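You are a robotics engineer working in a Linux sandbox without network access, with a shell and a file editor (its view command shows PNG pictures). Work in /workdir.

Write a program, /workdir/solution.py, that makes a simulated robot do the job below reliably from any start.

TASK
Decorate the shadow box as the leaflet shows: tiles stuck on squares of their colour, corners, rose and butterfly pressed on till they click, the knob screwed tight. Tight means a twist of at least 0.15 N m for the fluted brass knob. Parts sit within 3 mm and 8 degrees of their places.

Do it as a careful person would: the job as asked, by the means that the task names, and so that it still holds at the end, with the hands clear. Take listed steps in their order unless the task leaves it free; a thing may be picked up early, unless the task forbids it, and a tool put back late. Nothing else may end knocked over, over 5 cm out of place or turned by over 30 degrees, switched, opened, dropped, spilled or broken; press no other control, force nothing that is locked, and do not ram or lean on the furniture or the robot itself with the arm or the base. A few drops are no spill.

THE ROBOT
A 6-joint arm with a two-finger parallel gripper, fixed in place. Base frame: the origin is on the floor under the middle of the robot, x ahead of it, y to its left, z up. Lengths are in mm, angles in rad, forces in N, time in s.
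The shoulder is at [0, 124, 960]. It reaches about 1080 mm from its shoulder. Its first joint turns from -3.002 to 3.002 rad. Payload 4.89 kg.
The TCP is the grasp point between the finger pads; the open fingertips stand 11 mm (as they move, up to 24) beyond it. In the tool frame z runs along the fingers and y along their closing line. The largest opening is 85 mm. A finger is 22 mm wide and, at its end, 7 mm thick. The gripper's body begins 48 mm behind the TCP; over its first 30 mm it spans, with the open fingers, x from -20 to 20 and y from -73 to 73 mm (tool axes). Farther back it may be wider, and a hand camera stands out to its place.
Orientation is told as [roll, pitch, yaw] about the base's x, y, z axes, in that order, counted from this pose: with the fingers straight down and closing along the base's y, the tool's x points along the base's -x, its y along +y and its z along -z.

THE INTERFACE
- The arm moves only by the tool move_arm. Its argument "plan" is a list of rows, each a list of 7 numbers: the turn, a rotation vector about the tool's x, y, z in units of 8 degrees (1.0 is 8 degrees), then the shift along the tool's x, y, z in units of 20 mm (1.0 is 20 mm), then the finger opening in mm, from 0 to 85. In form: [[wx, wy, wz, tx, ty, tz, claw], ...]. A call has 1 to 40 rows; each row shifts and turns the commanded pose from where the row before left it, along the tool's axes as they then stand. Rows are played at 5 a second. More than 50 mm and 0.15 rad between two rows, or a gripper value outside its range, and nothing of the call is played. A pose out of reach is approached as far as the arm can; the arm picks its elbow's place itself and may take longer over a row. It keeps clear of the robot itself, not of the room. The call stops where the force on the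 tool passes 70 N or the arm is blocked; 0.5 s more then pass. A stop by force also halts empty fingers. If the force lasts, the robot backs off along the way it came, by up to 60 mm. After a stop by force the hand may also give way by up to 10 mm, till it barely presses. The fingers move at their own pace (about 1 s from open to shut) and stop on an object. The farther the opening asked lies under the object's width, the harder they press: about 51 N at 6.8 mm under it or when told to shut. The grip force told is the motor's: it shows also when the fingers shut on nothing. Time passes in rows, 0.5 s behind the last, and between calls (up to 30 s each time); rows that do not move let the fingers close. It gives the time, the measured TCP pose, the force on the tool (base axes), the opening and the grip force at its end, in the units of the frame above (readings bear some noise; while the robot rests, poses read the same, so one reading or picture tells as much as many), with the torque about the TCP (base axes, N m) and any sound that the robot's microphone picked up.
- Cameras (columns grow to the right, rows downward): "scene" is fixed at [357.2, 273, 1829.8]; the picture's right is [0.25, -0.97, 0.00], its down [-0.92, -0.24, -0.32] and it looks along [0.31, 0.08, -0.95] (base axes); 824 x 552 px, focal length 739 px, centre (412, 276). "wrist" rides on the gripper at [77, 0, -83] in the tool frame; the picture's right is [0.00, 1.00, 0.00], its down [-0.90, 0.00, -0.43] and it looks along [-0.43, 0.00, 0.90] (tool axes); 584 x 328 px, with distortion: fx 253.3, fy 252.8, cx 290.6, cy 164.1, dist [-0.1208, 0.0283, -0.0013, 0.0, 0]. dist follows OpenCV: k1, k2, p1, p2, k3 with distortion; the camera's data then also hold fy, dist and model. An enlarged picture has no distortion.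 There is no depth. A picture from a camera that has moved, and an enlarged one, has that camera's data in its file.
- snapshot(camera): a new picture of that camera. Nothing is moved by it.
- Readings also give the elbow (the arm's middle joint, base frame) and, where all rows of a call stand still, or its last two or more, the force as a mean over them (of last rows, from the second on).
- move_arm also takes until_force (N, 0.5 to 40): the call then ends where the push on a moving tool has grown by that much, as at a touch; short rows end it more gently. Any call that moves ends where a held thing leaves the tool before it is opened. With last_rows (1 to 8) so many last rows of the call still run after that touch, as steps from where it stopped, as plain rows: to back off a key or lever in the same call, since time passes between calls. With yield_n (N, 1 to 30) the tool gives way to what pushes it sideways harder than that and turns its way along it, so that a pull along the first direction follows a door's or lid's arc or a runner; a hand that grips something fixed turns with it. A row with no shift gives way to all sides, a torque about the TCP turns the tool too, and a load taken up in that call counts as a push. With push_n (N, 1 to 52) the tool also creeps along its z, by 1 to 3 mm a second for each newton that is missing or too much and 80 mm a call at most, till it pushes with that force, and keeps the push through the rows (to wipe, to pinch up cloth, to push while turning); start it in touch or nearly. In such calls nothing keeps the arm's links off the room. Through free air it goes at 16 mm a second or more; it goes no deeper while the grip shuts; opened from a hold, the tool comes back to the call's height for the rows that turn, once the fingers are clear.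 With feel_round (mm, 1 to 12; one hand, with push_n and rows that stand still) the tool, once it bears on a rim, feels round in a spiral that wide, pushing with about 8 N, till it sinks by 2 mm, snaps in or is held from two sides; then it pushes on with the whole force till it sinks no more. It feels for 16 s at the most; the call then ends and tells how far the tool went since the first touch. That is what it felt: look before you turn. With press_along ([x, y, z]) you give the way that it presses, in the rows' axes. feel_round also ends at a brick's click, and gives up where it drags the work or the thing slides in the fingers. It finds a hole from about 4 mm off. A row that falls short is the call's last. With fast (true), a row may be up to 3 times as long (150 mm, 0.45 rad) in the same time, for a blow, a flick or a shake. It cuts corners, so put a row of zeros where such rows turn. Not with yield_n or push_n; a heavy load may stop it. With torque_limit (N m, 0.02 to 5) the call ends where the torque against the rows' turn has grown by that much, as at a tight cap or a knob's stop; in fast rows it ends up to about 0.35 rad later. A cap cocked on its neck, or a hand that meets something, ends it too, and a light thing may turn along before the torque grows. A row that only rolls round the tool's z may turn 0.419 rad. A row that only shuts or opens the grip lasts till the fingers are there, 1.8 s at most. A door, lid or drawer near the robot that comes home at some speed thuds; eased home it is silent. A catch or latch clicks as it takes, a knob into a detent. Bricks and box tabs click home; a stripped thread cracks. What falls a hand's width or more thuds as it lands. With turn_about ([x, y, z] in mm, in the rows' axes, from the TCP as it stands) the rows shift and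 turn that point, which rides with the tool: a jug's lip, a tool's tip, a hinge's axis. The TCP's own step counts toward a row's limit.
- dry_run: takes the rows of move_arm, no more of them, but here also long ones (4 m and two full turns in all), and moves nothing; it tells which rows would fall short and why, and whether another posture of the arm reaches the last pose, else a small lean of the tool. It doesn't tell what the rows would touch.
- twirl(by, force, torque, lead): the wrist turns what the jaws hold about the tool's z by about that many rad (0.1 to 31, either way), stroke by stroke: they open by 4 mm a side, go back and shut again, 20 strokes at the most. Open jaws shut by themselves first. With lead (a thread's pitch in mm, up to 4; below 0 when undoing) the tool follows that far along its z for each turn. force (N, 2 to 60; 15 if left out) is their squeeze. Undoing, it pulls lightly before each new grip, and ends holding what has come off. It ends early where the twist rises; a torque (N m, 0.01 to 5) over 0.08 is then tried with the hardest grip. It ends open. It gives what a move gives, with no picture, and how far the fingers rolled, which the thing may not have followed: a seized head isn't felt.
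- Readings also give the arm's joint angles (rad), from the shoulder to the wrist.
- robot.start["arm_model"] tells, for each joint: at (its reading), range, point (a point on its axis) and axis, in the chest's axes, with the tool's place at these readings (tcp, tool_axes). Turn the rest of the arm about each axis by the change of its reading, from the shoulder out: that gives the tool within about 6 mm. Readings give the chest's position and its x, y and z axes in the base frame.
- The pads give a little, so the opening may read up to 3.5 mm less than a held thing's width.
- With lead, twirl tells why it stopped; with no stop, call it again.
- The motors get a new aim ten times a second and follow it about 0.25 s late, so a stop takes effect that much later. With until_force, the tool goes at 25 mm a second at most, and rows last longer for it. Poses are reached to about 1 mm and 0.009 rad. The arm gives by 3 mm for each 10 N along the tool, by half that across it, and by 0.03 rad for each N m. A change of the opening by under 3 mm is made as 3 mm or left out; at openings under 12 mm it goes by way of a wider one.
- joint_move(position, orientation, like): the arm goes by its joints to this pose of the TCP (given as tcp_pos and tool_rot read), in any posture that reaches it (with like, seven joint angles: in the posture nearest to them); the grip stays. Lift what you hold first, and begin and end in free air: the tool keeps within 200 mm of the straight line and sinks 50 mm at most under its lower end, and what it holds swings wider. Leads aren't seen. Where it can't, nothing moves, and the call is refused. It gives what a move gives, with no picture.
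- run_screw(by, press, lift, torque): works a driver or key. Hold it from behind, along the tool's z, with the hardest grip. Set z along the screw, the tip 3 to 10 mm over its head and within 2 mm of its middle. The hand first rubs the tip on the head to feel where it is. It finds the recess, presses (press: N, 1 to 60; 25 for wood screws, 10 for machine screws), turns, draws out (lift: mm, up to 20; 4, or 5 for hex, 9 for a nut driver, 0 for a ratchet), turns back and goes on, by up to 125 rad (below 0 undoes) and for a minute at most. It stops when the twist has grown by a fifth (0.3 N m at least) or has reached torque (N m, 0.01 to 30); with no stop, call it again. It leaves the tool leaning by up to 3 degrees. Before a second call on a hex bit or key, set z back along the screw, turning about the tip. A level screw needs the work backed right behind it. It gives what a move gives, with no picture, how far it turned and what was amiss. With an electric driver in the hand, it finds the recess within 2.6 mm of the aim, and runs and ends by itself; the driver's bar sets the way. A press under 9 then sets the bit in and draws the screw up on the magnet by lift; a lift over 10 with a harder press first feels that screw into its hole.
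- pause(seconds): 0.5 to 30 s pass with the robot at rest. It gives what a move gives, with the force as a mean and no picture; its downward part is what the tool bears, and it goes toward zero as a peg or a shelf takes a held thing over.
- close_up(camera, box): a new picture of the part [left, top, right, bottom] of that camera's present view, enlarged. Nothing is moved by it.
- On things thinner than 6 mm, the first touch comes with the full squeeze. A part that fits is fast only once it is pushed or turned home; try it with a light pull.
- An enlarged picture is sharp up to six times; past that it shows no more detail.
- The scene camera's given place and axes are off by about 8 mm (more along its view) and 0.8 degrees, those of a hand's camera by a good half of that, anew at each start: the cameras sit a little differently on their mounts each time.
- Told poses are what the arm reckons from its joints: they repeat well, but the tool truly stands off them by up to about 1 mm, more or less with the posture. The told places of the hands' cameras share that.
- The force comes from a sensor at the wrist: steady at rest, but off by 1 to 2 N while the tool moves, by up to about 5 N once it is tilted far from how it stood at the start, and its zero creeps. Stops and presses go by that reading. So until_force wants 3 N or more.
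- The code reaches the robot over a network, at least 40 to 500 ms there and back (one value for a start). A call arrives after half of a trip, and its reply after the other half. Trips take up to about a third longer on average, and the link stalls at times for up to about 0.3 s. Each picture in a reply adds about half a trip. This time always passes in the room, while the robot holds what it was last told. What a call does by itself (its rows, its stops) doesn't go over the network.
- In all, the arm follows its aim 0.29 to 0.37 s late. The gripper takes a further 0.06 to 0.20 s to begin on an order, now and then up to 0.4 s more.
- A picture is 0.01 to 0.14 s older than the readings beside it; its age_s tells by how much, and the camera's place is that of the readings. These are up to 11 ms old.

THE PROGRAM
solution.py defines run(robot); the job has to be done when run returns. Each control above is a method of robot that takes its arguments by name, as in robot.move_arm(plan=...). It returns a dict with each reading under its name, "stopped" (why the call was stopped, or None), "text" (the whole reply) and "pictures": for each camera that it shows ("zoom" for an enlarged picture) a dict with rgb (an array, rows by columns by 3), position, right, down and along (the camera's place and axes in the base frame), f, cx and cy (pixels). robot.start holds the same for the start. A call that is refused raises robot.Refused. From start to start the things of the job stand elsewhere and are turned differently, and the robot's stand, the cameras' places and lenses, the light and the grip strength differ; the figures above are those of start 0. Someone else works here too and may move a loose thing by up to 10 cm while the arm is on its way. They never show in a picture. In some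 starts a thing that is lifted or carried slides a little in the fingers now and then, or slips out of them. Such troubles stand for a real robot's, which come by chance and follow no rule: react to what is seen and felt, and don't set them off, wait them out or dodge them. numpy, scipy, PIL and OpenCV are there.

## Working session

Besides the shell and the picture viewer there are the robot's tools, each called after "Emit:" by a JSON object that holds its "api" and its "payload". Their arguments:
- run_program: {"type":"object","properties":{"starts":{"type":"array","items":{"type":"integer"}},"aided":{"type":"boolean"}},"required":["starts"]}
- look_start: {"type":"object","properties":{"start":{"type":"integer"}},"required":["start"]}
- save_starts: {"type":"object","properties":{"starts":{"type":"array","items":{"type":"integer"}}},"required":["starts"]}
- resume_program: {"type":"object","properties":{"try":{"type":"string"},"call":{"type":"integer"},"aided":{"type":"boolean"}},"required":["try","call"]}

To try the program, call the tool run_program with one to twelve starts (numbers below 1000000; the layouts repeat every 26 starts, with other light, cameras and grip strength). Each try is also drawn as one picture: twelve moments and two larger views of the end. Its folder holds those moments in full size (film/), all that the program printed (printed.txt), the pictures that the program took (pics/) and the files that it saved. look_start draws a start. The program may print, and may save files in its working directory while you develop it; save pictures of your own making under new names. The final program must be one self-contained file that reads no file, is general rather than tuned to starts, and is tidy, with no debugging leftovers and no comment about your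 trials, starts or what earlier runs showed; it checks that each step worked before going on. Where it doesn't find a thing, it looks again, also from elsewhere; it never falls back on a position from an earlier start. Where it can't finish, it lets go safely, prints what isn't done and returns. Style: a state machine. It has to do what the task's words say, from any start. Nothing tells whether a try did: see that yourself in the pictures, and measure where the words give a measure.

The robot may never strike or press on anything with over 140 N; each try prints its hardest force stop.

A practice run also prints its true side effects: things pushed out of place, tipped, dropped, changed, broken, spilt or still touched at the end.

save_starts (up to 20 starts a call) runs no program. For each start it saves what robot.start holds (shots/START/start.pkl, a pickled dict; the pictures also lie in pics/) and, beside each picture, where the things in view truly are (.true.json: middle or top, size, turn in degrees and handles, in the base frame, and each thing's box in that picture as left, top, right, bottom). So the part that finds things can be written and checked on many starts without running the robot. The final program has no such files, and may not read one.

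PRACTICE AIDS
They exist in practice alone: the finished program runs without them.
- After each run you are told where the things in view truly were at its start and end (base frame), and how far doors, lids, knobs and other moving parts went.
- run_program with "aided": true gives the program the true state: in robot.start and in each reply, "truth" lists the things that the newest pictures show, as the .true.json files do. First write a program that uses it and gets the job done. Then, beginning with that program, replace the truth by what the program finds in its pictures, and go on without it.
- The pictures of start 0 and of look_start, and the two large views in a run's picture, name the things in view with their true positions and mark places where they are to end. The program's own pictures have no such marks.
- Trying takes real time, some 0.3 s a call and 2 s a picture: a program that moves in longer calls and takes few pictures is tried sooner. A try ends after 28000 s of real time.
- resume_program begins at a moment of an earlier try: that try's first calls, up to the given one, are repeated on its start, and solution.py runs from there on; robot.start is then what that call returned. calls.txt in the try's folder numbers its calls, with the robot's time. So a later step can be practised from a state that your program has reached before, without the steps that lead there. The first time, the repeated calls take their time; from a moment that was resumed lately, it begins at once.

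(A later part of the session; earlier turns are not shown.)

Emit:
{"api": "run_program", "payload": {"starts": [181,182,184,185,186,187,188,189,190,191,192,196], "aided": true}}

```text
start 181: the program ran to its end; ended at 1786 s after 991 calls; force stops 0; side effects: none; picture: runs/035_start181/film.png
truly, at the start (base frame, mm): gessoed shadow box middle [553.0, 448.0, 758.0], turned -89.0 degrees; teal pearl tile middle [671.0, 272.0, 742.0], turned 130.0 degrees; pink pearl tile middle [448.0, 284.0, 734.0], turned 26.0 degrees; teal pearl tile middle [606.0, 115.0, 743.0], turned 44.0 degrees; pink pearl tile middle [655.0, 144.0, 743.0], turned -83.0 degrees; teal pearl tile middle [750.0, 118.0, 734.0], turned -45.0 degrees; pink pearl tile middle [579.0, 56.0, 734.0], turned -162.0 degrees; teal pearl tile middle [439.0, 218.0, 739.0], turned -177.0 degrees; pink pearl tile middle [546.0, 283.0, 734.0], turned 98.0 degrees; teal pearl tile middle [722.0, 162.0, 743.0], turned -51.0 degrees; pink pearl tile middle [755.0, 203.0, 734.0], turned 17.0 degrees; filigree corner middle [463.0, 888.0, 736.0], turned 88.0 degrees; filigree corner middle [454.0, 666.0, 746.0], turned -47.0 degrees; filigree corner middle [543.0, 799.0, 744.0], turned 90.0 degrees; filigree corner middle [624.0, 791.0, 744.0], turned -91.0 degrees; brass keyhole trim middle [741.0, 741.0, 741.0], turned -149.0 degrees
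truly, at the end (base frame, mm): gessoed shadow box middle [550.0, 448.0, 758.0], turned -89.0 degrees; teal pearl tile middle [489.0, 551.0, 771.0], turned -179.0 degrees; pink pearl tile middle [447.0, 448.0, 771.0], turned 91.0 degrees; teal pearl tile middle [607.0, 553.0, 771.0], turned 91.0 degrees; pink pearl tile middle [518.0, 551.0, 770.0], turned -89.0 degrees; teal pearl tile middle [447.0, 416.0, 771.0], turned 91.0 degrees; pink pearl tile middle [445.0, 507.0, 771.0], turned -89.0 degrees; teal pearl tile middle [445.0, 476.0, 770.0], turned -89.0 degrees; pink pearl tile middle [578.0, 552.0, 770.0], turned 1.0 degrees; teal pearl tile middle [549.0, 552.0, 770.0], turned -89.0 degrees; pink pearl tile middle [448.0, 387.0, 771.0], turned 91.0 degrees; filigree corner middle [653.0, 347.0, 772.0], turned 92.0 degrees; filigree corner middle [447.0, 549.0, 772.0], turned -88.0 degrees; filigree corner middle [449.0, 345.0, 772.0], turned 1.0 degrees; filigree corner middle [651.0, 551.0, 772.0], turned -178.0 degrees; brass keyhole trim middle [653.0, 449.0, 770.0], turned -88.0 degrees
LOCATE: no teal tile lies where one seemed to
The box is decorated.
SCORE ok
PULL corn -3.1 corn -2.8 corn -2.5 corn -2.1 rose -3.6 butt -2.5
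TILT [1, 1, 1, 1, 2, 1, 2, 2, 1, 1]

start 182: the program ran to its end; ended at 1342 s after 764 calls; force stops 0; side effects: none; picture: runs/035_start182/film.png
truly, at the start (base frame, mm): gessoed shadow box middle [673.0, 339.0, 758.0], turned -92.0 degrees; teal pearl tile middle [536.0, 57.0, 734.0], turned -75.0 degrees; pink pearl tile middle [779.0, 154.0, 743.0], turned 111.0 degrees; teal pearl tile middle [611.0, 66.0, 743.0], turned 127.0 degrees; pink pearl tile middle [810.0, -17.0, 743.0], turned -69.0 degrees; teal pearl tile middle [790.0, 66.0, 743.0], turned -69.0 degrees; pink pearl tile middle [614.0, 10.0, 743.0], turned 95.0 degrees; teal pearl tile middle [679.0, 167.0, 743.0], turned 75.0 degrees; pink pearl tile middle [788.0, 110.0, 743.0], turned 36.0 degrees; teal pearl tile middle [674.0, 81.0, 743.0], turned 56.0 degrees; pink pearl tile middle [768.0, -45.0, 738.0], turned 151.0 degrees; filigree corner middle [616.0, 559.0, 744.0], turned -60.0 degrees; filigree corner middle [606.0, 664.0, 744.0], turned 151.0 degrees; filigree corner middle [741.0, 772.0, 736.0], turned -137.0 degrees; filigree corner middle [559.0, 753.0, 737.0], turned 26.0 degrees; brass keyhole trim middle [795.0, 630.0, 742.0], turned -90.0 degrees
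truly, at the end (base frame, mm): gessoed shadow box middle [673.0, 339.0, 758.0], turned -92.0 degrees; teal pearl tile middle [568.0, 313.0, 770.0], turned -3.0 degrees; pink pearl tile middle [570.0, 342.0, 771.0], turned 88.0 degrees; teal pearl tile middle [737.0, 440.0, 770.0], turned 88.0 degrees; pink pearl tile middle [645.0, 443.0, 770.0], turned -92.0 degrees; teal pearl tile middle [675.0, 442.0, 770.0], turned -92.0 degrees; pink pearl tile middle [568.0, 283.0, 770.0], turned 88.0 degrees; teal pearl tile middle [571.0, 374.0, 771.0], turned 177.0 degrees; pink pearl tile middle [572.0, 403.0, 771.0], turned 88.0 degrees; teal pearl tile middle [617.0, 444.0, 770.0], turned 88.0 degrees; pink pearl tile middle [707.0, 441.0, 770.0], turned 87.0 degrees; filigree corner middle [575.0, 445.0, 772.0], turned -91.0 degrees; filigree corner middle [771.0, 233.0, 772.0], turned 88.0 degrees; filigree corner middle [778.0, 437.0, 772.0], turned 175.0 degrees; filigree corner middle [567.0, 241.0, 772.0], turned -3.0 degrees; brass keyhole trim middle [689.0, 490.0, 764.0], turned -115.0 degrees
AIM: the arm did not get there (stopped in row 8: the held thing left the tool; the commanded pose is now the measured one)
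No keyhole trim is to be found.
Not done: keyhole trim, knob, rose, butterfly.
SCORE ['pink 2.3/-0/0', 'teal 2.3/-0/0', 'keyh 177.9/23/22']

start 184: the program ran to its end; ended at 1546 s after 788 calls; force stops 2, the hardest at 211 N; side effects: none; picture: runs/035_start184/film.png
truly, at the start (base frame, mm): gessoed shadow box middle [563.0, 370.0, 758.0], turned -87.0 degrees; teal pearl tile middle [638.0, 115.0, 743.0], turned -120.0 degrees; pink pearl tile middle [679.0, 162.0, 743.0], turned 87.0 degrees; teal pearl tile middle [750.0, 77.0, 734.0], turned -108.0 degrees; pink pearl tile middle [699.0, 101.0, 743.0], turned -107.0 degrees; teal pearl tile middle [466.0, -11.0, 743.0], turned -14.0 degrees; pink pearl tile middle [691.0, -4.0, 743.0], turned -69.0 degrees; teal pearl tile middle [557.0, 183.0, 739.0], turned 154.0 degrees; pink pearl tile middle [444.0, 150.0, 740.0], turned 0.0 degrees; teal pearl tile middle [599.0, -28.0, 743.0], turned -134.0 degrees; pink pearl tile middle [701.0, 59.0, 743.0], turned 164.0 degrees; filigree corner middle [630.0, 782.0, 736.0], turned 45.0 degrees; filigree corner middle [562.0, 696.0, 744.0], turned 96.0 degrees; filigree corner middle [428.0, 562.0, 740.0], turned 173.0 degrees; filigree corner middle [500.0, 609.0, 744.0], turned -168.0 degrees; brass keyhole trim middle [757.0, 664.0, 739.0], turned 144.0 degrees
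truly, at the end (base frame, mm): gessoed shadow box middle [562.0, 370.0, 758.0], turned -87.0 degrees; teal pearl tile middle [461.0, 336.0, 771.0], turned -88.0 degrees; pink pearl tile middle [526.0, 472.0, 771.0], turned 92.0 degrees; teal pearl tile middle [458.0, 396.0, 770.0], turned 2.0 degrees; pink pearl tile middle [588.0, 475.0, 771.0], turned -177.0 degrees; teal pearl tile middle [618.0, 477.0, 770.0], turned 3.0 degrees; pink pearl tile middle [459.0, 366.0, 770.0], turned 3.0 degrees; teal pearl tile middle [498.0, 471.0, 770.0], turned 93.0 degrees; pink pearl tile middle [462.0, 306.0, 770.0], turned 93.0 degrees; teal pearl tile middle [557.0, 474.0, 770.0], turned -87.0 degrees; pink pearl tile middle [457.0, 426.0, 770.0], turned -177.0 degrees; filigree corner middle [465.0, 264.0, 772.0], turned 2.0 degrees; filigree corner middle [669.0, 273.0, 772.0], turned 93.0 degrees; filigree corner middle [499.0, 585.0, 745.0], turned -167.0 degrees; filigree corner middle [498.0, 611.0, 744.0], turned -169.0 degrees; brass keyhole trim middle [757.0, 664.0, 739.0], turned 143.0 degrees
LOCATE: no corner lies where one seemed to
LOCATE: no corner lies where one seemed to
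LOCATE: no corner lies where one seemed to
PICK: the fingers met something on the way to the corner
LOCATE: no corner lies where one seemed to
PICK: the fingers met something on the way to the corner
LOCATE: no corner lies where one seemed to
PICK: the fingers met something on the way to the corner
PICK: the fingers met something on the way to the corner
LOCATE: no corner lies where one seemed to
PICK: the fingers met something on the way to the corner
LOCATE: no corner lies where one seemed to
LOCATE: the arm did not get there (stopped in row 5: the force on the tool passed its limit at 136 N (the readings are from after the stop); the commanded pose is now the measured one)
SEARCH: the arm did not get there (it fell short)
LOCATE: the arm did not get there (stopped in row 22: the force on the tool passed its limit at 211 N (the readings are from after the stop); the commanded pose is now the measured one)
LOCATE: no corner lies where one seemed to
LOCATE: no corner lies where one seemed to
LOCATE: no corner lies where one seemed to
LOCATE: no corner lies where one seemed to
No corner is to be found.
Not done: corner, corner, keyhole trim, knob, rose, butterfly.
SCORE ['corn 128.3/80/8', 'corn 195.3/-10/8', 'keyh 305.1/130/6']

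start 185: the program ran to its end; ended at 1744 s after 939 calls; force stops 0; side effects: none; picture: runs/035_start185/film.png
truly, at the start (base frame, mm): gessoed shadow box middle [620.0, 355.0, 758.0], turned -86.0 degrees; teal pearl tile middle [738.0, 121.0, 743.0], turned -102.0 degrees; pink pearl tile middle [714.0, 181.0, 739.0], turned -117.0 degrees; teal pearl tile middle [791.0, -6.0, 734.0], turned 91.0 degrees; pink pearl tile middle [522.0, 16.0, 743.0], turned -151.0 degrees; teal pearl tile middle [660.0, -40.0, 739.0], turned -114.0 degrees; pink pearl tile middle [605.0, 70.0, 743.0], turned 47.0 degrees; teal pearl tile middle [650.0, 122.0, 743.0], turned -90.0 degrees; pink pearl tile middle [646.0, 185.0, 738.0], turned 48.0 degrees; teal pearl tile middle [653.0, 20.0, 743.0], turned 162.0 degrees; pink pearl tile middle [792.0, 95.0, 739.0], turned -157.0 degrees; filigree corner middle [659.0, 556.0, 744.0], turned -158.0 degrees; filigree corner middle [539.0, 627.0, 744.0], turned 0.0 degrees; filigree corner middle [593.0, 699.0, 744.0], turned 90.0 degrees; filigree corner middle [567.0, 788.0, 736.0], turned -23.0 degrees; brass keyhole trim middle [789.0, 699.0, 741.0], turned 167.0 degrees
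truly, at the end (base frame, mm): gessoed shadow box middle [617.0, 355.0, 758.0], turned -85.0 degrees; teal pearl tile middle [609.0, 458.0, 771.0], turned -85.0 degrees; pink pearl tile middle [579.0, 456.0, 770.0], turned -175.0 degrees; teal pearl tile middle [511.0, 377.0, 770.0], turned -175.0 degrees; pink pearl tile middle [510.0, 408.0, 770.0], turned -176.0 degrees; teal pearl tile middle [549.0, 453.0, 771.0], turned 5.0 degrees; pink pearl tile middle [638.0, 460.0, 771.0], turned 95.0 degrees; teal pearl tile middle [516.0, 318.0, 771.0], turned -86.0 degrees; pink pearl tile middle [514.0, 347.0, 770.0], turned 95.0 degrees; teal pearl tile middle [669.0, 463.0, 771.0], turned -176.0 degrees; pink pearl tile middle [519.0, 286.0, 771.0], turned 4.0 degrees; filigree corner middle [710.0, 465.0, 772.0], turned -175.0 degrees; filigree corner middle [523.0, 246.0, 772.0], turned 5.0 degrees; filigree corner middle [726.0, 262.0, 772.0], turned 93.0 degrees; filigree corner middle [507.0, 449.0, 772.0], turned -84.0 degrees; brass keyhole trim middle [719.0, 363.0, 770.0], turned -85.0 degrees
AIM: the arm did not get there (stopped in row 6: the held thing left the tool; the commanded pose is now the measured one)
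The box is decorated.
SCORE ok
PULL corn -2.3 corn -3.6 corn -2.8 corn -2.9 butt -2.3 rose -3.6
TILT [1, 1, 1, 1, 1, 2, 1, 1, 2, 1]

start 186: the program ran to its end; ended at 1657 s after 909 calls; force stops 0; side effects: none; picture: runs/035_start186/film.png
truly, at the start (base frame, mm): gessoed shadow box middle [552.0, -410.0, 758.0], turned -135.0 degrees; teal pearl tile middle [305.0, -489.0, 743.0], turned -155.0 degrees; pink pearl tile middle [389.0, -543.0, 743.0], turned -161.0 degrees; teal pearl tile middle [430.0, -707.0, 743.0], turned -176.0 degrees; pink pearl tile middle [375.0, -623.0, 743.0], turned 81.0 degrees; teal pearl tile middle [334.0, -646.0, 743.0], turned -180.0 degrees; pink pearl tile middle [280.0, -653.0, 743.0], turned 44.0 degrees; teal pearl tile middle [490.0, -636.0, 743.0], turned 159.0 degrees; pink pearl tile middle [416.0, -509.0, 734.0], turned -42.0 degrees; teal pearl tile middle [305.0, -712.0, 740.0], turned 106.0 degrees; pink pearl tile middle [403.0, -751.0, 743.0], turned 71.0 degrees; filigree corner middle [670.0, -241.0, 744.0], turned 145.0 degrees; filigree corner middle [646.0, -116.0, 743.0], turned -29.0 degrees; filigree corner middle [748.0, -31.0, 737.0], turned 28.0 degrees; filigree corner middle [817.0, -88.0, 736.0], turned -131.0 degrees; brass keyhole trim middle [880.0, -302.0, 741.0], turned 22.0 degrees
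truly, at the end (base frame, mm): gessoed shadow box middle [549.0, -396.0, 758.0], turned -137.0 degrees; teal pearl tile middle [666.0, -369.0, 770.0], turned -136.0 degrees; pink pearl tile middle [645.0, -346.0, 770.0], turned -136.0 degrees; teal pearl tile middle [625.0, -325.0, 771.0], turned -137.0 degrees; pink pearl tile middle [604.0, -303.0, 770.0], turned 133.0 degrees; teal pearl tile middle [584.0, -281.0, 770.0], turned -136.0 degrees; pink pearl tile middle [479.0, -321.0, 771.0], turned 43.0 degrees; teal pearl tile middle [456.0, -342.0, 770.0], turned 43.0 degrees; pink pearl tile middle [523.0, -280.0, 771.0], turned 43.0 degrees; teal pearl tile middle [501.0, -300.0, 770.0], turned 133.0 degrees; pink pearl tile middle [437.0, -362.0, 770.0], turned 133.0 degrees; filigree corner middle [693.0, -400.0, 772.0], turned 134.0 degrees; filigree corner middle [545.0, -540.0, 772.0], turned 43.0 degrees; filigree corner middle [405.0, -392.0, 772.0], turned -48.0 degrees; filigree corner middle [553.0, -252.0, 772.0], turned -136.0 degrees; brass keyhole trim middle [620.0, -471.0, 770.0], turned -137.0 degrees
The box is decorated.
SCORE ok
PULL corn -2.7 corn -3.2 corn -2.3 corn -3.7 butt -3.2 rose -2.5

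start 187: the program ran to its end; ended at 1666 s after 886 calls; force stops 0; side effects: none; picture: runs/035_start187/film.png
truly, at the start (base frame, mm): gessoed shadow box middle [630.0, 350.0, 758.0], turned -90.0 degrees; teal pearl tile middle [746.0, 156.0, 743.0], turned -82.0 degrees; pink pearl tile middle [495.0, 132.0, 741.0], turned -26.0 degrees; teal pearl tile middle [762.0, -30.0, 742.0], turned 6.0 degrees; pink pearl tile middle [665.0, 11.0, 743.0], turned 100.0 degrees; teal pearl tile middle [575.0, -17.0, 743.0], turned -160.0 degrees; pink pearl tile middle [543.0, 45.0, 743.0], turned -176.0 degrees; teal pearl tile middle [627.0, 150.0, 743.0], turned 88.0 degrees; pink pearl tile middle [570.0, 166.0, 743.0], turned -60.0 degrees; teal pearl tile middle [638.0, 91.0, 743.0], turned 50.0 degrees; pink pearl tile middle [709.0, -35.0, 741.0], turned 49.0 degrees; filigree corner middle [582.0, 766.0, 736.0], turned -169.0 degrees; filigree corner middle [533.0, 553.0, 744.0], turned -84.0 degrees; filigree corner middle [503.0, 738.0, 742.0], turned -73.0 degrees; filigree corner middle [593.0, 613.0, 744.0], turned 180.0 degrees; brass keyhole trim middle [781.0, 647.0, 742.0], turned 177.0 degrees
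truly, at the end (base frame, mm): gessoed shadow box middle [575.0, 342.0, 758.0], turned -90.0 degrees; teal pearl tile middle [472.0, 372.0, 771.0], turned -90.0 degrees; pink pearl tile middle [472.0, 402.0, 770.0], turned 90.0 degrees; teal pearl tile middle [506.0, 455.0, 770.0], turned -1.0 degrees; pink pearl tile middle [605.0, 445.0, 771.0], turned 90.0 degrees; teal pearl tile middle [575.0, 445.0, 770.0], turned 180.0 degrees; pink pearl tile middle [471.0, 282.0, 770.0], turned -90.0 degrees; teal pearl tile middle [464.0, 320.0, 770.0], turned 90.0 degrees; pink pearl tile middle [543.0, 445.0, 770.0], turned -90.0 degrees; teal pearl tile middle [635.0, 445.0, 771.0], turned 89.0 degrees; pink pearl tile middle [472.0, 342.0, 770.0], turned 90.0 degrees; filigree corner middle [677.0, 444.0, 772.0], turned 179.0 degrees; filigree corner middle [472.0, 240.0, 772.0], turned 0.0 degrees; filigree corner middle [473.0, 444.0, 772.0], turned -89.0 degrees; filigree corner middle [677.0, 240.0, 772.0], turned 86.0 degrees; brass keyhole trim middle [678.0, 341.0, 770.0], turned -90.0 degrees
The box is decorated.
SCORE ok
PULL corn -3.1 corn -2.5 corn -3.6 corn -3.3 butt -3.2 rose -3.2
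TILT [13, 2, 0, 0, 0, 0, 0, 0, 11, 1]

start 188: the program ran to its end; ended at 1727 s after 943 calls; force stops 0; side effects: none; picture: runs/035_start188/film.png
truly, at the start (base frame, mm): gessoed shadow box middle [672.0, 355.0, 758.0], turned -90.0 degrees; teal pearl tile middle [570.0, 161.0, 743.0], turned -64.0 degrees; pink pearl tile middle [745.0, 179.0, 739.0], turned 119.0 degrees; teal pearl tile middle [793.0, 49.0, 743.0], turned -57.0 degrees; pink pearl tile middle [801.0, -28.0, 743.0], turned -137.0 degrees; teal pearl tile middle [751.0, -44.0, 734.0], turned -77.0 degrees; pink pearl tile middle [692.0, -11.0, 743.0], turned 125.0 degrees; teal pearl tile middle [551.0, 16.0, 743.0], turned 147.0 degrees; pink pearl tile middle [678.0, 167.0, 742.0], turned -90.0 degrees; teal pearl tile middle [847.0, 93.0, 734.0], turned 171.0 degrees; pink pearl tile middle [595.0, -14.0, 743.0], turned -127.0 degrees; filigree corner middle [561.0, 753.0, 741.0], turned -20.0 degrees; filigree corner middle [589.0, 627.0, 744.0], turned 0.0 degrees; filigree corner middle [699.0, 790.0, 736.0], turned 56.0 degrees; filigree corner middle [573.0, 555.0, 744.0], turned -54.0 degrees; brass keyhole trim middle [846.0, 690.0, 740.0], turned -33.0 degrees
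truly, at the end (base frame, mm): gessoed shadow box middle [575.0, 329.0, 757.0], turned -97.0 degrees; teal pearl tile middle [652.0, 415.0, 777.0], turned 38.0 degrees; pink pearl tile middle [481.0, 401.0, 769.0], turned 173.0 degrees; teal pearl tile middle [587.0, 432.0, 770.0], turned -97.0 degrees; pink pearl tile middle [558.0, 435.0, 769.0], turned -97.0 degrees; teal pearl tile middle [469.0, 312.0, 769.0], turned 83.0 degrees; pink pearl tile middle [617.0, 428.0, 770.0], turned 173.0 degrees; teal pearl tile middle [476.0, 371.0, 769.0], turned -97.0 degrees; pink pearl tile middle [466.0, 283.0, 769.0], turned -97.0 degrees; teal pearl tile middle [528.0, 439.0, 769.0], turned 83.0 degrees; pink pearl tile middle [484.0, 342.0, 769.0], turned -84.0 degrees; filigree corner middle [486.0, 443.0, 771.0], turned -96.0 degrees; filigree corner middle [664.0, 216.0, 772.0], turned 83.0 degrees; filigree corner middle [461.0, 240.0, 770.0], turned -7.0 degrees; filigree corner middle [688.0, 419.0, 772.0], turned 172.0 degrees; brass keyhole trim middle [677.0, 317.0, 770.0], turned -97.0 degrees
The box is decorated.
SCORE ok
PULL corn -2.6 corn -2.6 corn -3.4 corn -3.4 rose -2.9 butt -2.8

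start 189: the program ran to its end; ended at 1944 s after 1002 calls; force stops 0; side effects: none; picture: runs/035_start189/film.png
truly, at the start (base frame, mm): gessoed shadow box middle [542.0, -301.0, 758.0], turned -136.0 degrees; teal pearl tile middle [338.0, -366.0, 738.0], turned -117.0 degrees; pink pearl tile middle [499.0, -623.0, 734.0], turned -54.0 degrees; teal pearl tile middle [200.0, -546.0, 739.0], turned 177.0 degrees; pink pearl tile middle [323.0, -600.0, 743.0], turned -143.0 degrees; teal pearl tile middle [335.0, -479.0, 743.0], turned 104.0 degrees; pink pearl tile middle [318.0, -662.0, 734.0], turned -55.0 degrees; teal pearl tile middle [481.0, -517.0, 741.0], turned -74.0 degrees; pink pearl tile middle [427.0, -484.0, 743.0], turned -131.0 degrees; teal pearl tile middle [248.0, -582.0, 740.0], turned 23.0 degrees; pink pearl tile middle [266.0, -485.0, 743.0], turned -167.0 degrees; filigree corner middle [715.0, 0.0, 744.0], turned -11.0 degrees; filigree corner middle [604.0, -91.0, 742.0], turned -55.0 degrees; filigree corner middle [830.0, -11.0, 736.0], turned -24.0 degrees; filigree corner middle [711.0, -127.0, 744.0], turned 135.0 degrees; brass keyhole trim middle [831.0, -223.0, 742.0], turned -135.0 degrees
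truly, at the end (base frame, mm): gessoed shadow box middle [541.0, -299.0, 758.0], turned -136.0 degrees; teal pearl tile middle [574.0, -185.0, 770.0], turned -46.0 degrees; pink pearl tile middle [595.0, -207.0, 770.0], turned -137.0 degrees; teal pearl tile middle [491.0, -205.0, 771.0], turned -46.0 degrees; pink pearl tile middle [636.0, -250.0, 770.0], turned -136.0 degrees; teal pearl tile middle [448.0, -247.0, 771.0], turned 134.0 degrees; pink pearl tile middle [469.0, -225.0, 771.0], turned 134.0 degrees; teal pearl tile middle [657.0, -272.0, 770.0], turned -46.0 degrees; pink pearl tile middle [513.0, -184.0, 770.0], turned -136.0 degrees; teal pearl tile middle [616.0, -228.0, 770.0], turned 134.0 degrees; pink pearl tile middle [426.0, -268.0, 771.0], turned 134.0 degrees; filigree corner middle [539.0, -443.0, 772.0], turned 43.0 degrees; filigree corner middle [543.0, -155.0, 772.0], turned -136.0 degrees; filigree corner middle [397.0, -297.0, 772.0], turned -46.0 degrees; filigree corner middle [685.0, -302.0, 772.0], turned 133.0 degrees; brass keyhole trim middle [612.0, -374.0, 770.0], turned -136.0 degrees
PICK: the teal tile is not where it was
AIM: the arm did not get there (stopped in row 5: the held thing left the tool; the commanded pose is now the measured one)
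LOCATE: no knob lies where one seemed to
PICK: the fingers met something on the way to the knob
PICK: the fingers met something on the way to the knob
The box is decorated.
SCORE ok
PULL corn -3.1 corn -2.2 corn -3.2 corn -2.5 butt -3.2 rose -2.9
TILT [1, 1, 1, 1, 1, 1, 1, 1, 1, 2]

start 190: the program ran to its end; ended at 1631 s after 881 calls; force stops 0; side effects: none; picture: runs/035_start190/film.png
truly, at the start (base frame, mm): gessoed shadow box middle [484.0, 441.0, 758.0], turned -47.0 degrees; teal pearl tile middle [668.0, 375.0, 743.0], turned -25.0 degrees; pink pearl tile middle [631.0, 347.0, 743.0], turned 4.0 degrees; teal pearl tile middle [716.0, 264.0, 743.0], turned 172.0 degrees; pink pearl tile middle [680.0, 143.0, 742.0], turned 139.0 degrees; teal pearl tile middle [687.0, 315.0, 743.0], turned 1.0 degrees; pink pearl tile middle [805.0, 341.0, 743.0], turned 22.0 degrees; teal pearl tile middle [601.0, 186.0, 743.0], turned 33.0 degrees; pink pearl tile middle [552.0, 216.0, 740.0], turned 26.0 degrees; teal pearl tile middle [773.0, 372.0, 743.0], turned -58.0 degrees; pink pearl tile middle [793.0, 426.0, 734.0], turned 136.0 degrees; filigree corner middle [179.0, 653.0, 744.0], turned -45.0 degrees; filigree corner middle [221.0, 612.0, 744.0], turned 45.0 degrees; filigree corner middle [264.0, 571.0, 744.0], turned 45.0 degrees; filigree corner middle [92.0, 717.0, 736.0], turned 121.0 degrees; brass keyhole trim middle [349.0, 817.0, 742.0], turned -175.0 degrees
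truly, at the end (base frame, mm): gessoed shadow box middle [476.0, 433.0, 758.0], turned -46.0 degrees; teal pearl tile middle [403.0, 508.0, 771.0], turned -46.0 degrees; pink pearl tile middle [426.0, 529.0, 771.0], turned 44.0 degrees; teal pearl tile middle [361.0, 468.0, 770.0], turned -137.0 degrees; pink pearl tile middle [383.0, 488.0, 771.0], turned -136.0 degrees; teal pearl tile middle [447.0, 550.0, 771.0], turned 44.0 degrees; pink pearl tile middle [360.0, 407.0, 771.0], turned 44.0 degrees; teal pearl tile middle [380.0, 385.0, 771.0], turned 44.0 degrees; pink pearl tile middle [401.0, 363.0, 770.0], turned -46.0 degrees; teal pearl tile middle [423.0, 341.0, 771.0], turned -137.0 degrees; pink pearl tile middle [442.0, 320.0, 771.0], turned 44.0 degrees; filigree corner middle [331.0, 437.0, 772.0], turned -47.0 degrees; filigree corner middle [479.0, 578.0, 772.0], turned -136.0 degrees; filigree corner middle [620.0, 430.0, 772.0], turned 134.0 degrees; filigree corner middle [472.0, 289.0, 772.0], turned 42.0 degrees; brass keyhole trim middle [550.0, 504.0, 770.0], turned -46.0 degrees
AIM: the arm did not get there (stopped in row 4: the held thing left the tool; the commanded pose is now the measured one)
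The box is decorated.
SCORE ok
PULL corn -3.3 corn -2.9 corn -2.7 corn -2.0 butt -2.3 rose -3.5
TILT [3, 2, 2, 1, 1, 2, 2, 2, 1, 2]

start 191: the program ran to its end; ended at 1815 s after 913 calls; force stops 0; side effects: sb tile3 on the floor; sb tile5 on the floor; sb tile2 broken; sb plate is still touched; picture: runs/035_start191/film.png
truly, at the start (base frame, mm): gessoed shadow box middle [510.0, 459.0, 758.0], turned -86.0 degrees; teal pearl tile middle [584.0, 254.0, 743.0], turned 15.0 degrees; pink pearl tile middle [502.0, 249.0, 743.0], turned -174.0 degrees; teal pearl tile middle [706.0, 161.0, 734.0], turned 76.0 degrees; pink pearl tile middle [531.0, 153.0, 743.0], turned 47.0 degrees; teal pearl tile middle [578.0, 82.0, 743.0], turned 44.0 degrees; pink pearl tile middle [447.0, 207.0, 743.0], turned -171.0 degrees; teal pearl tile middle [401.0, 242.0, 742.0], turned -1.0 degrees; pink pearl tile middle [410.0, 111.0, 743.0], turned -56.0 degrees; teal pearl tile middle [606.0, 171.0, 743.0], turned 75.0 degrees; pink pearl tile middle [650.0, 88.0, 743.0], turned -114.0 degrees; filigree corner middle [595.0, 681.0, 744.0], turned -55.0 degrees; filigree corner middle [439.0, 727.0, 744.0], turned 0.0 degrees; filigree corner middle [430.0, 869.0, 736.0], turned 152.0 degrees; filigree corner middle [510.0, 731.0, 744.0], turned -171.0 degrees; brass keyhole trim middle [723.0, 753.0, 739.0], turned 3.0 degrees
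truly, at the end (base frame, mm): gessoed shadow box middle [364.0, 350.0, 761.0], turned -86.0 degrees; teal pearl tile middle [356.0, 454.0, 770.0], turned 4.0 degrees; pink pearl tile middle [266.0, 285.0, 775.0], turned -176.0 degrees; teal pearl tile middle [-8850.0, 1954.0, -59998.0], turned -17.0 degrees; pink pearl tile middle [311.0, 242.0, 4.0], turned -132.0 degrees; teal pearl tile middle [258.0, 373.0, 772.0], turned -176.0 degrees; pink pearl tile middle [230.0, 630.0, 11.0], turned -157.0 degrees; teal pearl tile middle [416.0, 458.0, 771.0], turned 4.0 degrees; pink pearl tile middle [293.0, 446.0, 769.0], turned -87.0 degrees; teal pearl tile middle [285.0, 469.0, 770.0], turned -163.0 degrees; pink pearl tile middle [261.0, 344.0, 773.0], turned -86.0 degrees; filigree corner middle [254.0, 445.0, 770.0], turned -86.0 degrees; filigree corner middle [269.0, 242.0, 778.0], turned 3.0 degrees; filigree corner middle [472.0, 257.0, 780.0], turned 95.0 degrees; filigree corner middle [458.0, 460.0, 773.0], turned -174.0 degrees; brass keyhole trim middle [466.0, 359.0, 774.0], turned -86.0 degrees
The box is decorated.
SCORE ok
PULL corn -4.2 corn -2.3 corn -3.3 corn -2.7 butt -3.4 rose -2.5

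start 192: the program ran to its end; ended at 1660 s after 893 calls; force stops 0; side effects: none; picture: runs/035_start192/film.png
truly, at the start (base frame, mm): gessoed shadow box middle [553.0, 401.0, 758.0], turned 102.0 degrees; teal pearl tile middle [455.0, 114.0, 740.0], turned -18.0 degrees; pink pearl tile middle [586.0, 215.0, 742.0], turned -69.0 degrees; teal pearl tile middle [582.0, 9.0, 740.0], turned -85.0 degrees; pink pearl tile middle [652.0, 1.0, 734.0], turned -49.0 degrees; teal pearl tile middle [685.0, 127.0, 743.0], turned 91.0 degrees; pink pearl tile middle [516.0, 10.0, 741.0], turned 35.0 degrees; teal pearl tile middle [636.0, 171.0, 743.0], turned -127.0 degrees; pink pearl tile middle [727.0, 162.0, 743.0], turned 73.0 degrees; teal pearl tile middle [731.0, 12.0, 740.0], turned -175.0 degrees; pink pearl tile middle [557.0, 116.0, 743.0], turned -156.0 degrees; filigree corner middle [470.0, 755.0, 744.0], turned 117.0 degrees; filigree corner middle [462.0, 655.0, 744.0], turned 98.0 degrees; filigree corner middle [539.0, 743.0, 744.0], turned 91.0 degrees; filigree corner middle [540.0, 637.0, 744.0], turned 128.0 degrees; brass keyhole trim middle [784.0, 718.0, 738.0], turned 170.0 degrees
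truly, at the end (base frame, mm): gessoed shadow box middle [552.0, 400.0, 758.0], turned 102.0 degrees; teal pearl tile middle [646.0, 450.0, 770.0], turned 101.0 degrees; pink pearl tile middle [543.0, 293.0, 771.0], turned -79.0 degrees; teal pearl tile middle [515.0, 287.0, 771.0], turned 12.0 degrees; pink pearl tile middle [653.0, 420.0, 771.0], turned 12.0 degrees; teal pearl tile middle [573.0, 299.0, 770.0], turned 102.0 degrees; pink pearl tile middle [640.0, 479.0, 770.0], turned -168.0 degrees; teal pearl tile middle [631.0, 311.0, 770.0], turned -78.0 degrees; pink pearl tile middle [664.0, 362.0, 770.0], turned 12.0 degrees; teal pearl tile middle [658.0, 391.0, 771.0], turned 11.0 degrees; pink pearl tile middle [601.0, 305.0, 770.0], turned -168.0 degrees; filigree corner middle [672.0, 320.0, 772.0], turned 100.0 degrees; filigree corner middle [472.0, 279.0, 772.0], turned 11.0 degrees; filigree corner middle [631.0, 520.0, 772.0], turned -169.0 degrees; filigree corner middle [431.0, 479.0, 772.0], turned -78.0 degrees; brass keyhole trim middle [451.0, 379.0, 770.0], turned 101.0 degrees
The box is decorated.
SCORE ok
PULL corn -2.6 corn -3.2 corn -3.0 corn -2.9 butt -3.1 rose -2.9

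start 196: the program ran to its end; ended at 2072 s after 1099 calls; force stops 0; side effects: none; picture: runs/035_start196/film.png
truly, at the start (base frame, mm): gessoed shadow box middle [510.0, 391.0, 758.0], turned -92.0 degrees; teal pearl tile middle [404.0, 135.0, 743.0], turned 13.0 degrees; pink pearl tile middle [652.0, 193.0, 743.0], turned -68.0 degrees; teal pearl tile middle [591.0, 73.0, 743.0], turned -32.0 degrees; pink pearl tile middle [526.0, 4.0, 734.0], turned 27.0 degrees; teal pearl tile middle [698.0, 122.0, 734.0], turned 7.0 degrees; pink pearl tile middle [415.0, 45.0, 743.0], turned 33.0 degrees; teal pearl tile middle [552.0, 206.0, 743.0], turned 62.0 degrees; pink pearl tile middle [472.0, 216.0, 743.0], turned 168.0 degrees; teal pearl tile middle [537.0, 48.0, 743.0], turned 9.0 degrees; pink pearl tile middle [675.0, 80.0, 743.0], turned 6.0 degrees; filigree corner middle [439.0, 735.0, 744.0], turned -90.0 degrees; filigree corner middle [439.0, 677.0, 744.0], turned 0.0 degrees; filigree corner middle [550.0, 829.0, 736.0], turned -76.0 degrees; filigree corner middle [476.0, 613.0, 744.0], turned 173.0 degrees; brass keyhole trim middle [606.0, 726.0, 742.0], turned 164.0 degrees
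truly, at the end (base frame, mm): gessoed shadow box middle [511.0, 394.0, 758.0], turned -92.0 degrees; teal pearl tile middle [410.0, 428.0, 770.0], turned 87.0 degrees; pink pearl tile middle [408.0, 339.0, 770.0], turned -92.0 degrees; teal pearl tile middle [515.0, 497.0, 770.0], turned -2.0 degrees; pink pearl tile middle [411.0, 457.0, 770.0], turned 178.0 degrees; teal pearl tile middle [411.0, 368.0, 770.0], turned 97.0 degrees; pink pearl tile middle [408.0, 397.0, 770.0], turned 88.0 degrees; teal pearl tile middle [576.0, 494.0, 770.0], turned 88.0 degrees; pink pearl tile middle [545.0, 496.0, 771.0], turned 178.0 degrees; teal pearl tile middle [459.0, 499.0, 770.0], turned 88.0 degrees; pink pearl tile middle [485.0, 498.0, 770.0], turned -2.0 degrees; filigree corner middle [617.0, 492.0, 772.0], turned 178.0 degrees; filigree corner middle [405.0, 296.0, 772.0], turned -2.0 degrees; filigree corner middle [413.0, 500.0, 772.0], turned -91.0 degrees; filigree corner middle [609.0, 288.0, 772.0], turned 89.0 degrees; brass keyhole trim middle [614.0, 389.0, 770.0], turned -92.0 degrees
PICK: the pink tile is not where it was
PRESS: the arm did not get there (stopped in row 8: the held thing left the tool; the commanded pose is now the measured one)
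PRESS: the arm did not get there (stopped in row 6: the held thing left the tool; the commanded pose is now the measured one)
PRESS: the arm did not get there (stopped in row 3: the held thing left the tool; the commanded pose is now the measured one)
The box is decorated.
SCORE ['teal 3.8/-0/0', 'teal 4.2/-9/0', 'pink 2.5/-0/0']
```

```bash
cd /workdir; cat dev/brief.sh; grep -n '!!' runs/035_start196/log.txt | cut -c1-100; n=$(grep -n '!! press' runs/035_start196/log.txt | head -1 | cut -d: -f1); sed -n "$((n-14)),$((n+22))p" runs/035_start196/log.txt | cut -c1-210
```

```text
# brief.sh RUN from to
sed -n "${2:-1},${3:-400}p" /workdir/runs/$1/log.txt | grep -v "survey #\|BOX_TOP\|PIN agree\|  bear \|boards\|calibrate" | sed 's/d(tool)//; s/ agree//; s/_SHAPE//; s/  */ /g; s/Setback//; s/| truth d/|/' | cut -c1-${4:-140}
123:  !! pick Setback('the pink tile is not where it was') w 31.2
343:  !! press Setback('the arm did not get there (stopped in row 8: the held thing left the tool; t
382:  !! press Setback('the arm did not get there (stopped in row 6: the held thing left the tool; t
423:  !! press Setback('the arm did not get there (stopped in row 3: the held thing left the tool; t
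   took w 35.2 [-0.39  0.   25.22]
  AIM #745 
   fit[152] #747 BOX_TOP agree 0.70 d(tool) [0.3  0.07 0.  ] [-0.  0.  0.] | truth d [0.52 0.42 7.14] yaw 0.5 tilt 0
   fit[153] #748 PIN agree 0.81 d(tool) [-0.3   0.13 -0.  ] [-0.  0.  0.] 
   fit[154] #749 ROSE_SHAPE agree 0.56 d(tool) [-0.13 -0.01  0.  ] [ 0. -0.  0.] 
   fit[155] #749 ROSE_SHAPE agree 0.85 d(tool) [-2.77  0.04  3.52] [ 0.  0. -0.] 
  FASTEN #749 
   put_on [0.55 0.38 2.55] F [-0.48 -0.68  4.7 ]
   bear 16.0 [-2.77 -2.15 14.81] z 787.4
   bear 30.0 [-5.63 -2.14 26.99] z 782.1
   bear 42.0 [-0.82 -0.6  38.62] z 758.0
   bear 54.0 [-3.99 -2.52 52.91] z 757.9
  PRESS #780 
   #782 move_arm {'until_force': 12.0} z809.8 F [0.29, 0.0, -1.8] M [-0.09, -0.02, 0.0] w 0.0 stopped in row 8: the held thing left the tool; the commanded pose is now the measured one
  !! press Setback('the arm did not get there (stopped in row 8: the held thing left the tool; the commanded pose is now the measured one)') w 0.0
  RECOVER #782 
   survey #786 rose(-91,2)1.09 knob(101,455)0.48 knob(108,507)0.46
LOCATE #786 rose
   locate[156] #790 rose agree 0.72 [453.5 396.8 752.1] yaw -9 tilt 177.3 
   grasp open 43.0 lean 160 tooltilt 21 roll -2.8 slack 294
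   fit[157] #793 ROSE_SHAPE agree 0.95 d(tool) [-0.04  0.7   0.02] [ 0. -0.  0.] 
   took w 34.7 [-0.85  0.   15.64]
  LAY_DOWN #799 
LOCATE #804 rose
   locate[158] #808 rose agree 1.00 [502.7 175.6 754.3] yaw -103 tilt 176.9 
   grasp open 43.0 lean 130 tooltilt 47 roll 0.1 slack 590
   fit[159] #811 ROSE_SHAPE agree 0.64 d(tool) [-0.23  0.48  0.27] [0. 0. 0.] 
   took w 35.2 [-3.28  0.   17.44]
  LAY_DOWN #816 
LOCATE #821 rose
   locate[160] #825 rose agree 0.81 [509.6 171.4 753.9] yaw 24 tilt 75.4 
   grasp open 43.0 lean 20 tooltilt 55 roll -2.8 slack 561
   fit[161] #828 ROSE_SHAPE agree 0.96 d(tool) [ 0.12  0.77 -0.04] [-0. -0. -0.] 
   took w 35.5 [ 7.49  0.   26.45]
  LAY_DOWN #833 
LOCATE #838 rose
   locate[162] #842 rose agree 0.79 [506.9 175.  737.9] yaw -0 tilt 0.0 
```

```bash
cd /workdir; n=$(grep -n 'LOCATE.*corner' runs/035_start184/log.txt | sed -n 3p | cut -d: -f1); sed -n "$n,\$p" runs/035_start184/log.txt | cut -c1-190 | head -75
```

```text
LOCATE #517 corner
   locate[102] #521 corner agree 0.48 [502.1 599.2 756.6] yaw -168 tilt 29.5 | truth d [-1.9   4.14 13.11] yaw -0.1 tilt 9
  !! locate Setback('no corner lies where one seemed to') w 85.1
  RECOVER #521 
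   survey #525 rose(-116,369)0.87 keyh(168,314)0.86 knob(-20,207)0.85 butt(45,333)0.85 corn(-18,341)0.63 corn(-83,243)0.55 corn(363,276)0.44
LOCATE #525 corner
   locate[103] #529 corner agree 0.89 [570.2 689.8 738. ] yaw 96 tilt 0.0 | truth d [ 0.56  0.01 -0.55] yaw -0.2 tilt 0
   grasp open 24.0 lean 0 tooltilt 0 roll 0.4 slack 68
   fit[104] #532 CORNER_SHAPE agree 0.93 d(tool) [-0.14  0.12 -0.  ] [-0.  -0.   0.1] | truth d [ 0.66  0.18 -0.55] yaw -0.2 tilt 0
   took w 14.7 [-0.2   0.   28.23]
  AIM #537 
   fit[105] #539 BOX_TOP agree 0.85 d(tool) [-0.22  0.62  0.  ] [-0. -0.  0.] | truth d [ 0.69 -0.06  7.51] yaw -0.4 tilt 0
   fit[106] #540 PIN agree 1.00 d(tool) [-0.56  0.32  0.  ] [-0. -0.  0.] 
   fit[107] #541 CORNER_SHAPE agree 0.83 d(tool) [0.16 0.01 0.  ] [-0.   0.   1.2] | truth d [-0.04 -0.43 -0.85] yaw -1.4 tilt 1
   fit[108] #541 CORNER_SHAPE agree 0.83 d(tool) [ 0.46  0.02 -0.38] [-0.   0.   1.3] | truth d [-0.31 -0.51 -0.48] yaw -1.5 tilt 1
  FASTEN #541 
   put_on [-0.25 -0.39  1.5 ] F [-1.34  0.02  4.88]
   bear 16.0 [-1.76 -1.54 15.86] z 795.2
   bear 30.0 [-2.15 -0.95 29.82] z 793.8
   #561 move_arm {} z793.1 F [-6.29, -2.76, 37.13] M [-0.01, -0.13, 0.01] w 14.7 heard: snap
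   bear 42.0 [-5.33 -2.18 37.97] z 792.7
   fit[109] #569 BOX_TOP agree 0.77 d(tool) [ 0.67 -0.65  0.  ] [ 0.  0. -0.] | truth d [ 0.7  -0.42  7.51] yaw -0.4 tilt 0
   fit[110] #570 CORNER_SHAPE agree 0.78 d(tool) [-0.19 -1.83 -0.  ] [ 0.   0.  -0.4] | truth d [ 0.93 -2.41 -0.94] yaw 0.0 tilt 0
LOCATE #570 corner
   locate[111] #574 corner agree 0.39 [963.8 595.  729.3] yaw 0 tilt 0.0 
  !! locate Setback('no corner lies where one seemed to') w 85.1
  RECOVER #574 
   survey #578 rose(-116,369)0.87 keyh(168,314)0.86 knob(-20,207)0.85 butt(45,333)0.85 corn(-83,243)0.55 corn(371,420)0.47
LOCATE #578 corner
   locate[112] #582 corner agree 0.35 [964.4 810.  727.9] yaw -90 tilt 0.0 
  !! locate Setback('no corner lies where one seemed to') w 85.1
  RECOVER #582 
   survey #586 rose(-116,369)0.87 keyh(168,314)0.86 knob(-20,207)0.85 butt(45,333)0.85 corn(-83,243)0.55
LOCATE #586 corner
   locate[113] #590 corner agree 0.77 [505.9 593.5 739.6] yaw -168 tilt 0.0 | truth d [1.55 0.2  0.15] yaw 0.2 tilt 9
   grasp open 24.0 lean 0 tooltilt 0 roll 0.0 slack 185
   fit[114] #593 CORNER_SHAPE agree 0.89 d(tool) [0.46 0.5  0.  ] [-0.   0.   0.2] | truth d [0.85 0.28 0.15] yaw 0.0 tilt 9
  !! pick Setback('the fingers met something on the way to the corner') w 23.7
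  RECOVER #595 
   survey #599 rose(-116,370)0.87 keyh(168,314)0.86 butt(45,333)0.85 knob(-20,207)0.85 corn(-86,268)0.57
LOCATE #599 corner
   locate[115] #603 corner agree 0.46 [501.7 602.6 756.6] yaw -168 tilt 33.9 | truth d [-2.38  7.54 12.34] yaw -1.4 tilt 9
  !! locate Setback('no corner lies where one seemed to') w 84.8
  RECOVER #603 
   survey #607 rose(-116,370)0.88 keyh(168,314)0.86 butt(45,333)0.85 knob(-20,208)0.84 corn(-86,268)0.56
LOCATE #607 corner
   locate[116] #611 corner agree 0.79 [504.4 617.9 738.3] yaw -170 tilt 0.0 | truth d [ 0.73 -1.25 -0.15] yaw -0.7 tilt 0
   grasp open 24.0 lean 0 tooltilt 0 roll 0.1 slack 166
   fit[117] #614 CORNER_SHAPE agree 0.79 d(tool) [0.03 0.37 0.  ] [ 0.  -0.   0.8] | truth d [ 0.35 -0.91 -0.15] yaw -1.5 tilt 0
  !! pick Setback('the fingers met something on the way to the corner') w 23.7
  RECOVER #616 
   survey #620 rose(-116,369)0.87 keyh(168,314)0.86 knob(-20,207)0.85 butt(45,332)0.84 corn(-86,269)0.57
LOCATE #620 corner
   locate[118] #624 corner agree 0.49 [501.3 608.5 721.6] yaw -165 tilt 23.9 | truth d [ -3.62  -9.06 -16.21] yaw 4.1 tilt 0
  !! locate Setback('no corner lies where one seemed to') w 84.8
  RECOVER #624 
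   survey #628 rose(-116,369)0.88 keyh(168,314)0.86 knob(-20,207)0.85 butt(45,332)0.84 corn(-86,269)0.57
LOCATE #628 corner
   locate[119] #632 corner agree 0.68 [504.  617.5 739.1] yaw -170 tilt 0.0 | truth d [ 0.42 -1.65  0.59] yaw -0.6 tilt 0
   grasp open 24.0 lean 0 tooltilt 0 roll 0.1 slack 166
   fit[120] #635 CORNER_SHAPE agree 0.82 d(tool) [-0.01  0.87 -0.  ] [-0.   0.   0.2] | truth d [-0.17 -0.96  0.59] yaw -0.9 tilt 0
  !! pick Setback('the fingers met something on the way to the corner') w 24.0
  RECOVER #641 
   survey #645 rose(-116,370)0.88 keyh(168,314)0.86 butt(44,333)0.85 knob(-19,208)0.84 corn(-85,268)0.55
  SEARCH #645 
   survey #647 rose(-116,370)0.88 knob(-20,207)0.87 butt(43,331)0.87 keyh(168,314)0.86
  SEARCH #647 
   survey #649 rose(-117,369)0.88 keyh(168,314)0.86 butt(44,332)0.83 knob(-19,207)0.83 corn(-85,268)0.55
  SEARCH #649 
   survey #651 rose(-117,369)0.88 keyh(167,315)0.86 butt(44,332)0.83 knob(-19,207)0.83 corn(-85,268)0.55
  SEARCH #651 
   survey #653 rose(-117,369)0.88 keyh(167,315)0.86 butt(44,332)0.83 knob(-19,207)0.83 corn(-85,268)0.55
  SEARCH #653 
   survey #655 rose(-116,369)0.88 keyh(167,315)0.86 knob(-19,207)0.83 butt(44,332)0.83 corn(-86,267)0.51
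  SEARCH #655 
```

```bash
cd /workdir; cat dev/pics.py; sh dev/brief.sh 035_start196 318 350 170; grep -n "rose\|#7[4-8][0-9] " runs/035_start196/log.txt | cut -c1-150 | sed -n 1,5p; sh dev/brief.sh 035_start196 360 460 150 | grep -v 'grasp\|fit\[' ; ls runs/035_start196/pics | sed -n 1,3p
```

```text
exec(open('/workdir/dev/lib.py').read())
size=int(sys.argv[1]); ims=[];names=[]
for a in sys.argv[2:]:
    r,idx=a.split(':')
    for i in idx.split(','):
        im=cv2.imread(picfile(r,i))[...,::-1]; h,w=im.shape[:2]
        ims.append(cv2.resize(np.ascontiguousarray(im[:,(w-h)//2:(w+h)//2]),(size,size),interpolation=cv2.INTER_AREA)); names.append(f'{r[-3:]} {i}')
montage(ims,'tmp/a.png',1500//size,0,names)
 fit[147] #710 BUTTERFLY 0.72 [-1.76 0.03 -0.41] [-0.1 0. 0.6] 
 FASTEN #710 
 put_on [ 1.14 -0.74 0.55] F [-0.05 0.35 5.2 ]
 #726 move_arm {} z785.8 F [-1.8, -0.45, 10.24] M [-0.02, -0.03, -0.04] w 14.1 heard: snap
 fit[149] #733 BUTTERFLY 0.88 [-0.5 0.17 -0.05] [ 0.1 -0. -0.6] 
LOCATE #733 rose
 locate[150] #737 rose 0.99 [576.7 616.4 737.6] yaw -1 tilt 0.0 
 grasp open 43.0 lean 0 tooltilt 0 roll -0.1 slack 122
 fit[151] #740 ROSE 0.96 [ 0.04 0.29 -0. ] [ 0. -0. -0.] 
 took w 35.2 [-0.39 0. 25.22]
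 AIM #745 
 fit[154] #749 ROSE 0.56 [-0.13 -0.01 0. ] [ 0. -0. 0.] 
 fit[155] #749 ROSE 0.85 [-2.77 0.04 3.52] [ 0. 0. -0.] 
 FASTEN #749 
 put_on [0.55 0.38 2.55] F [-0.48 -0.68 4.7 ]
 PRESS #780 
 #782 move_arm {'until_force': 12.0} z809.8 F [0.29, 0.0, -1.8] M [-0.09, -0.02, 0.0] w 0.0 stopped in row 8: the held thing left the tool; the commanded pose is now the 
 !! press ('the arm did not get there (stopped in row 8: the held thing left the tool; the commanded pose is now the measured one)') w 0.0
 RECOVER #782 
LOCATE #786 rose
 locate[156] #790 rose 0.72 [453.5 396.8 752.1] yaw -9 tilt 177.3 
 grasp open 43.0 lean 160 tooltilt 21 roll -2.8 slack 294
 fit[157] #793 ROSE 0.95 [-0.04 0.7 0.02] [ 0. -0. 0.] 
 took w 34.7 [-0.85 0. 15.64]
7:   survey #19 butt(-78,432)0.85 knob(-151,394)0.84 rose(37,216)0.76 corn(0,435)0.73 corn(-107,270)0.69 corn(-108,342)0.66 corn(-55,218)0.65 knob(18,
8:   survey #21 keyh(66,327)0.86 butt(-78,432)0.85 knob(-151,394)0.84 rose(36,216)0.84 corn(0,435)0.73 corn(-107,270)0.69 corn(-108,342)0.66 corn(-57,
9:   survey #23 teal(13,-192)0.92 pink(113,-206)0.90 keyh(66,327)0.86 butt(-78,432)0.85 knob(-151,394)0.84 rose(36,216)0.84 corn(0,435)0.73 corn(-107,
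10:   survey #25 pink(113,-206)0.90 teal(14,-192)0.89 pink(-124,-356)0.88 keyh(66,327)0.86 butt(-78,432)0.85 knob(-151,394)0.84 rose(36,216)0.84 teal(
125:   survey #275 keyh(66,327)0.86 butt(-78,432)0.85 teal(155,-277)0.84 knob(-151,394)0.84 rose(36,216)0.84 pink(-67,-180)0.80 pink(140,-316)0.74 cor
 took w 35.5 [ 7.49 0. 26.45]
 LAY_DOWN #833 
LOCATE #838 rose
 locate[162] #842 rose 0.79 [506.9 175. 737.9] yaw -0 tilt 0.0 
 took w 35.2 [-0.31 0. 25.55]
 AIM #854 
 FASTEN #858 
 put_on [-0.22 -0.31 3.95] F [-0.27 -0.6 4.72]
 PRESS #895 
 #897 move_arm {'until_force': 12.0} z807.2 F [0.1, 0.0, -0.2] M [-0.06, 0.0, -0.03] w 0.0 stopped in row 6: the held thing left the tool; the command
 !! press ('the arm did not get there (stopped in row 6: the held thing left the tool; the commanded pose is now the measured one)') w 0.0
 RECOVER #897 
LOCATE #901 rose
 locate[168] #905 rose 0.64 [452.2 404.5 752.6] yaw 79 tilt 166.4 
 took w 32.3 [-0.91 0. 16.42]
 LAY_DOWN #914 
LOCATE #919 rose
 locate[170] #923 rose 1.00 [503.8 629.8 753.7] yaw 167 tilt 179.5 
 took w 35.2 [-3.15 0. 17.34]
 LAY_DOWN #931 
LOCATE #936 rose
 locate[172] #940 rose 0.81 [499.2 633.6 753.7] yaw 33 tilt 76.3 
 took w 35.5 [ 8.26 0. 25.83]
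 LAY_DOWN #948 
LOCATE #953 rose
 locate[174] #957 rose 1.00 [506.7 632.2 737.3] yaw 2 tilt 0.0 
 took w 34.7 [-0.02 0. 25.06]
 AIM #966 
 FASTEN #970 
 put_on [ 0.14 -0.35 2.76] F [-1.44 -0.93 4.64]
 #982 move_arm {} z772.1 F [3.14, -4.25, 21.4] M [-0.02, -0.01, -0.04] w 29.6 stopped in row 4: the held thing left the tool; the commanded pose is no
 #984 move_arm {} z759.9 F [-2.0, 4.69, 8.9] M [-0.03, 0.09, 0.03] w 23.7 stopped in row 6: the held thing left the tool; the commanded pose is now th
 PRESS #995 
 #997 move_arm {'until_force': 12.0} z795.0 F [-0.2, -0.5, -0.7] M [0.02, -0.04, -0.04] w 0.0 stopped in row 3: the held thing left the tool; the comm
 !! press ('the arm did not get there (stopped in row 3: the held thing left the tool; the commanded pose is now the measured one)') w 0.0
 RECOVER #997 
LOCATE #1001 rose
 locate[180] #1005 rose 0.86 [458.3 390.2 752.1] yaw 167 tilt 170.6 
 took w 33.9 [-1.62 0. 16.27]
 LAY_DOWN #1014 
LOCATE #1019 rose
 locate[182] #1023 rose 0.96 [483. 184.6 754.6] yaw -178 tilt 176.2 
 took w 35.2 [-3. 0. 17.18]
 LAY_DOWN #1035 
LOCATE #1040 rose
 locate[184] #1044 rose 0.89 [510.5 174.8 754. ] yaw 26 tilt 73.9 
 took w 35.2 [ 7.48 0. 26.1 ]
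 LAY_DOWN #1052 
LOCATE #1057 rose
 locate[186] #1061 rose 0.87 [507.3 175.8 737.8] yaw 1 tilt 0.0 
 took w 35.2 [-0.04 0. 24.53]
 AIM #1069 
 FASTEN #1073 
 put_on [ 1.54 0.53 -1.17] F [-0.17 -0.3 4.53]
 #1085 move_arm {} z780.9 F [-1.59, 0.72, 10.23] M [-0.08, 0.06, -0.01] w 35.2 heard: snap
 LEAVE #1091 
000_scene.json
000_scene.png
000_wrist.json
```

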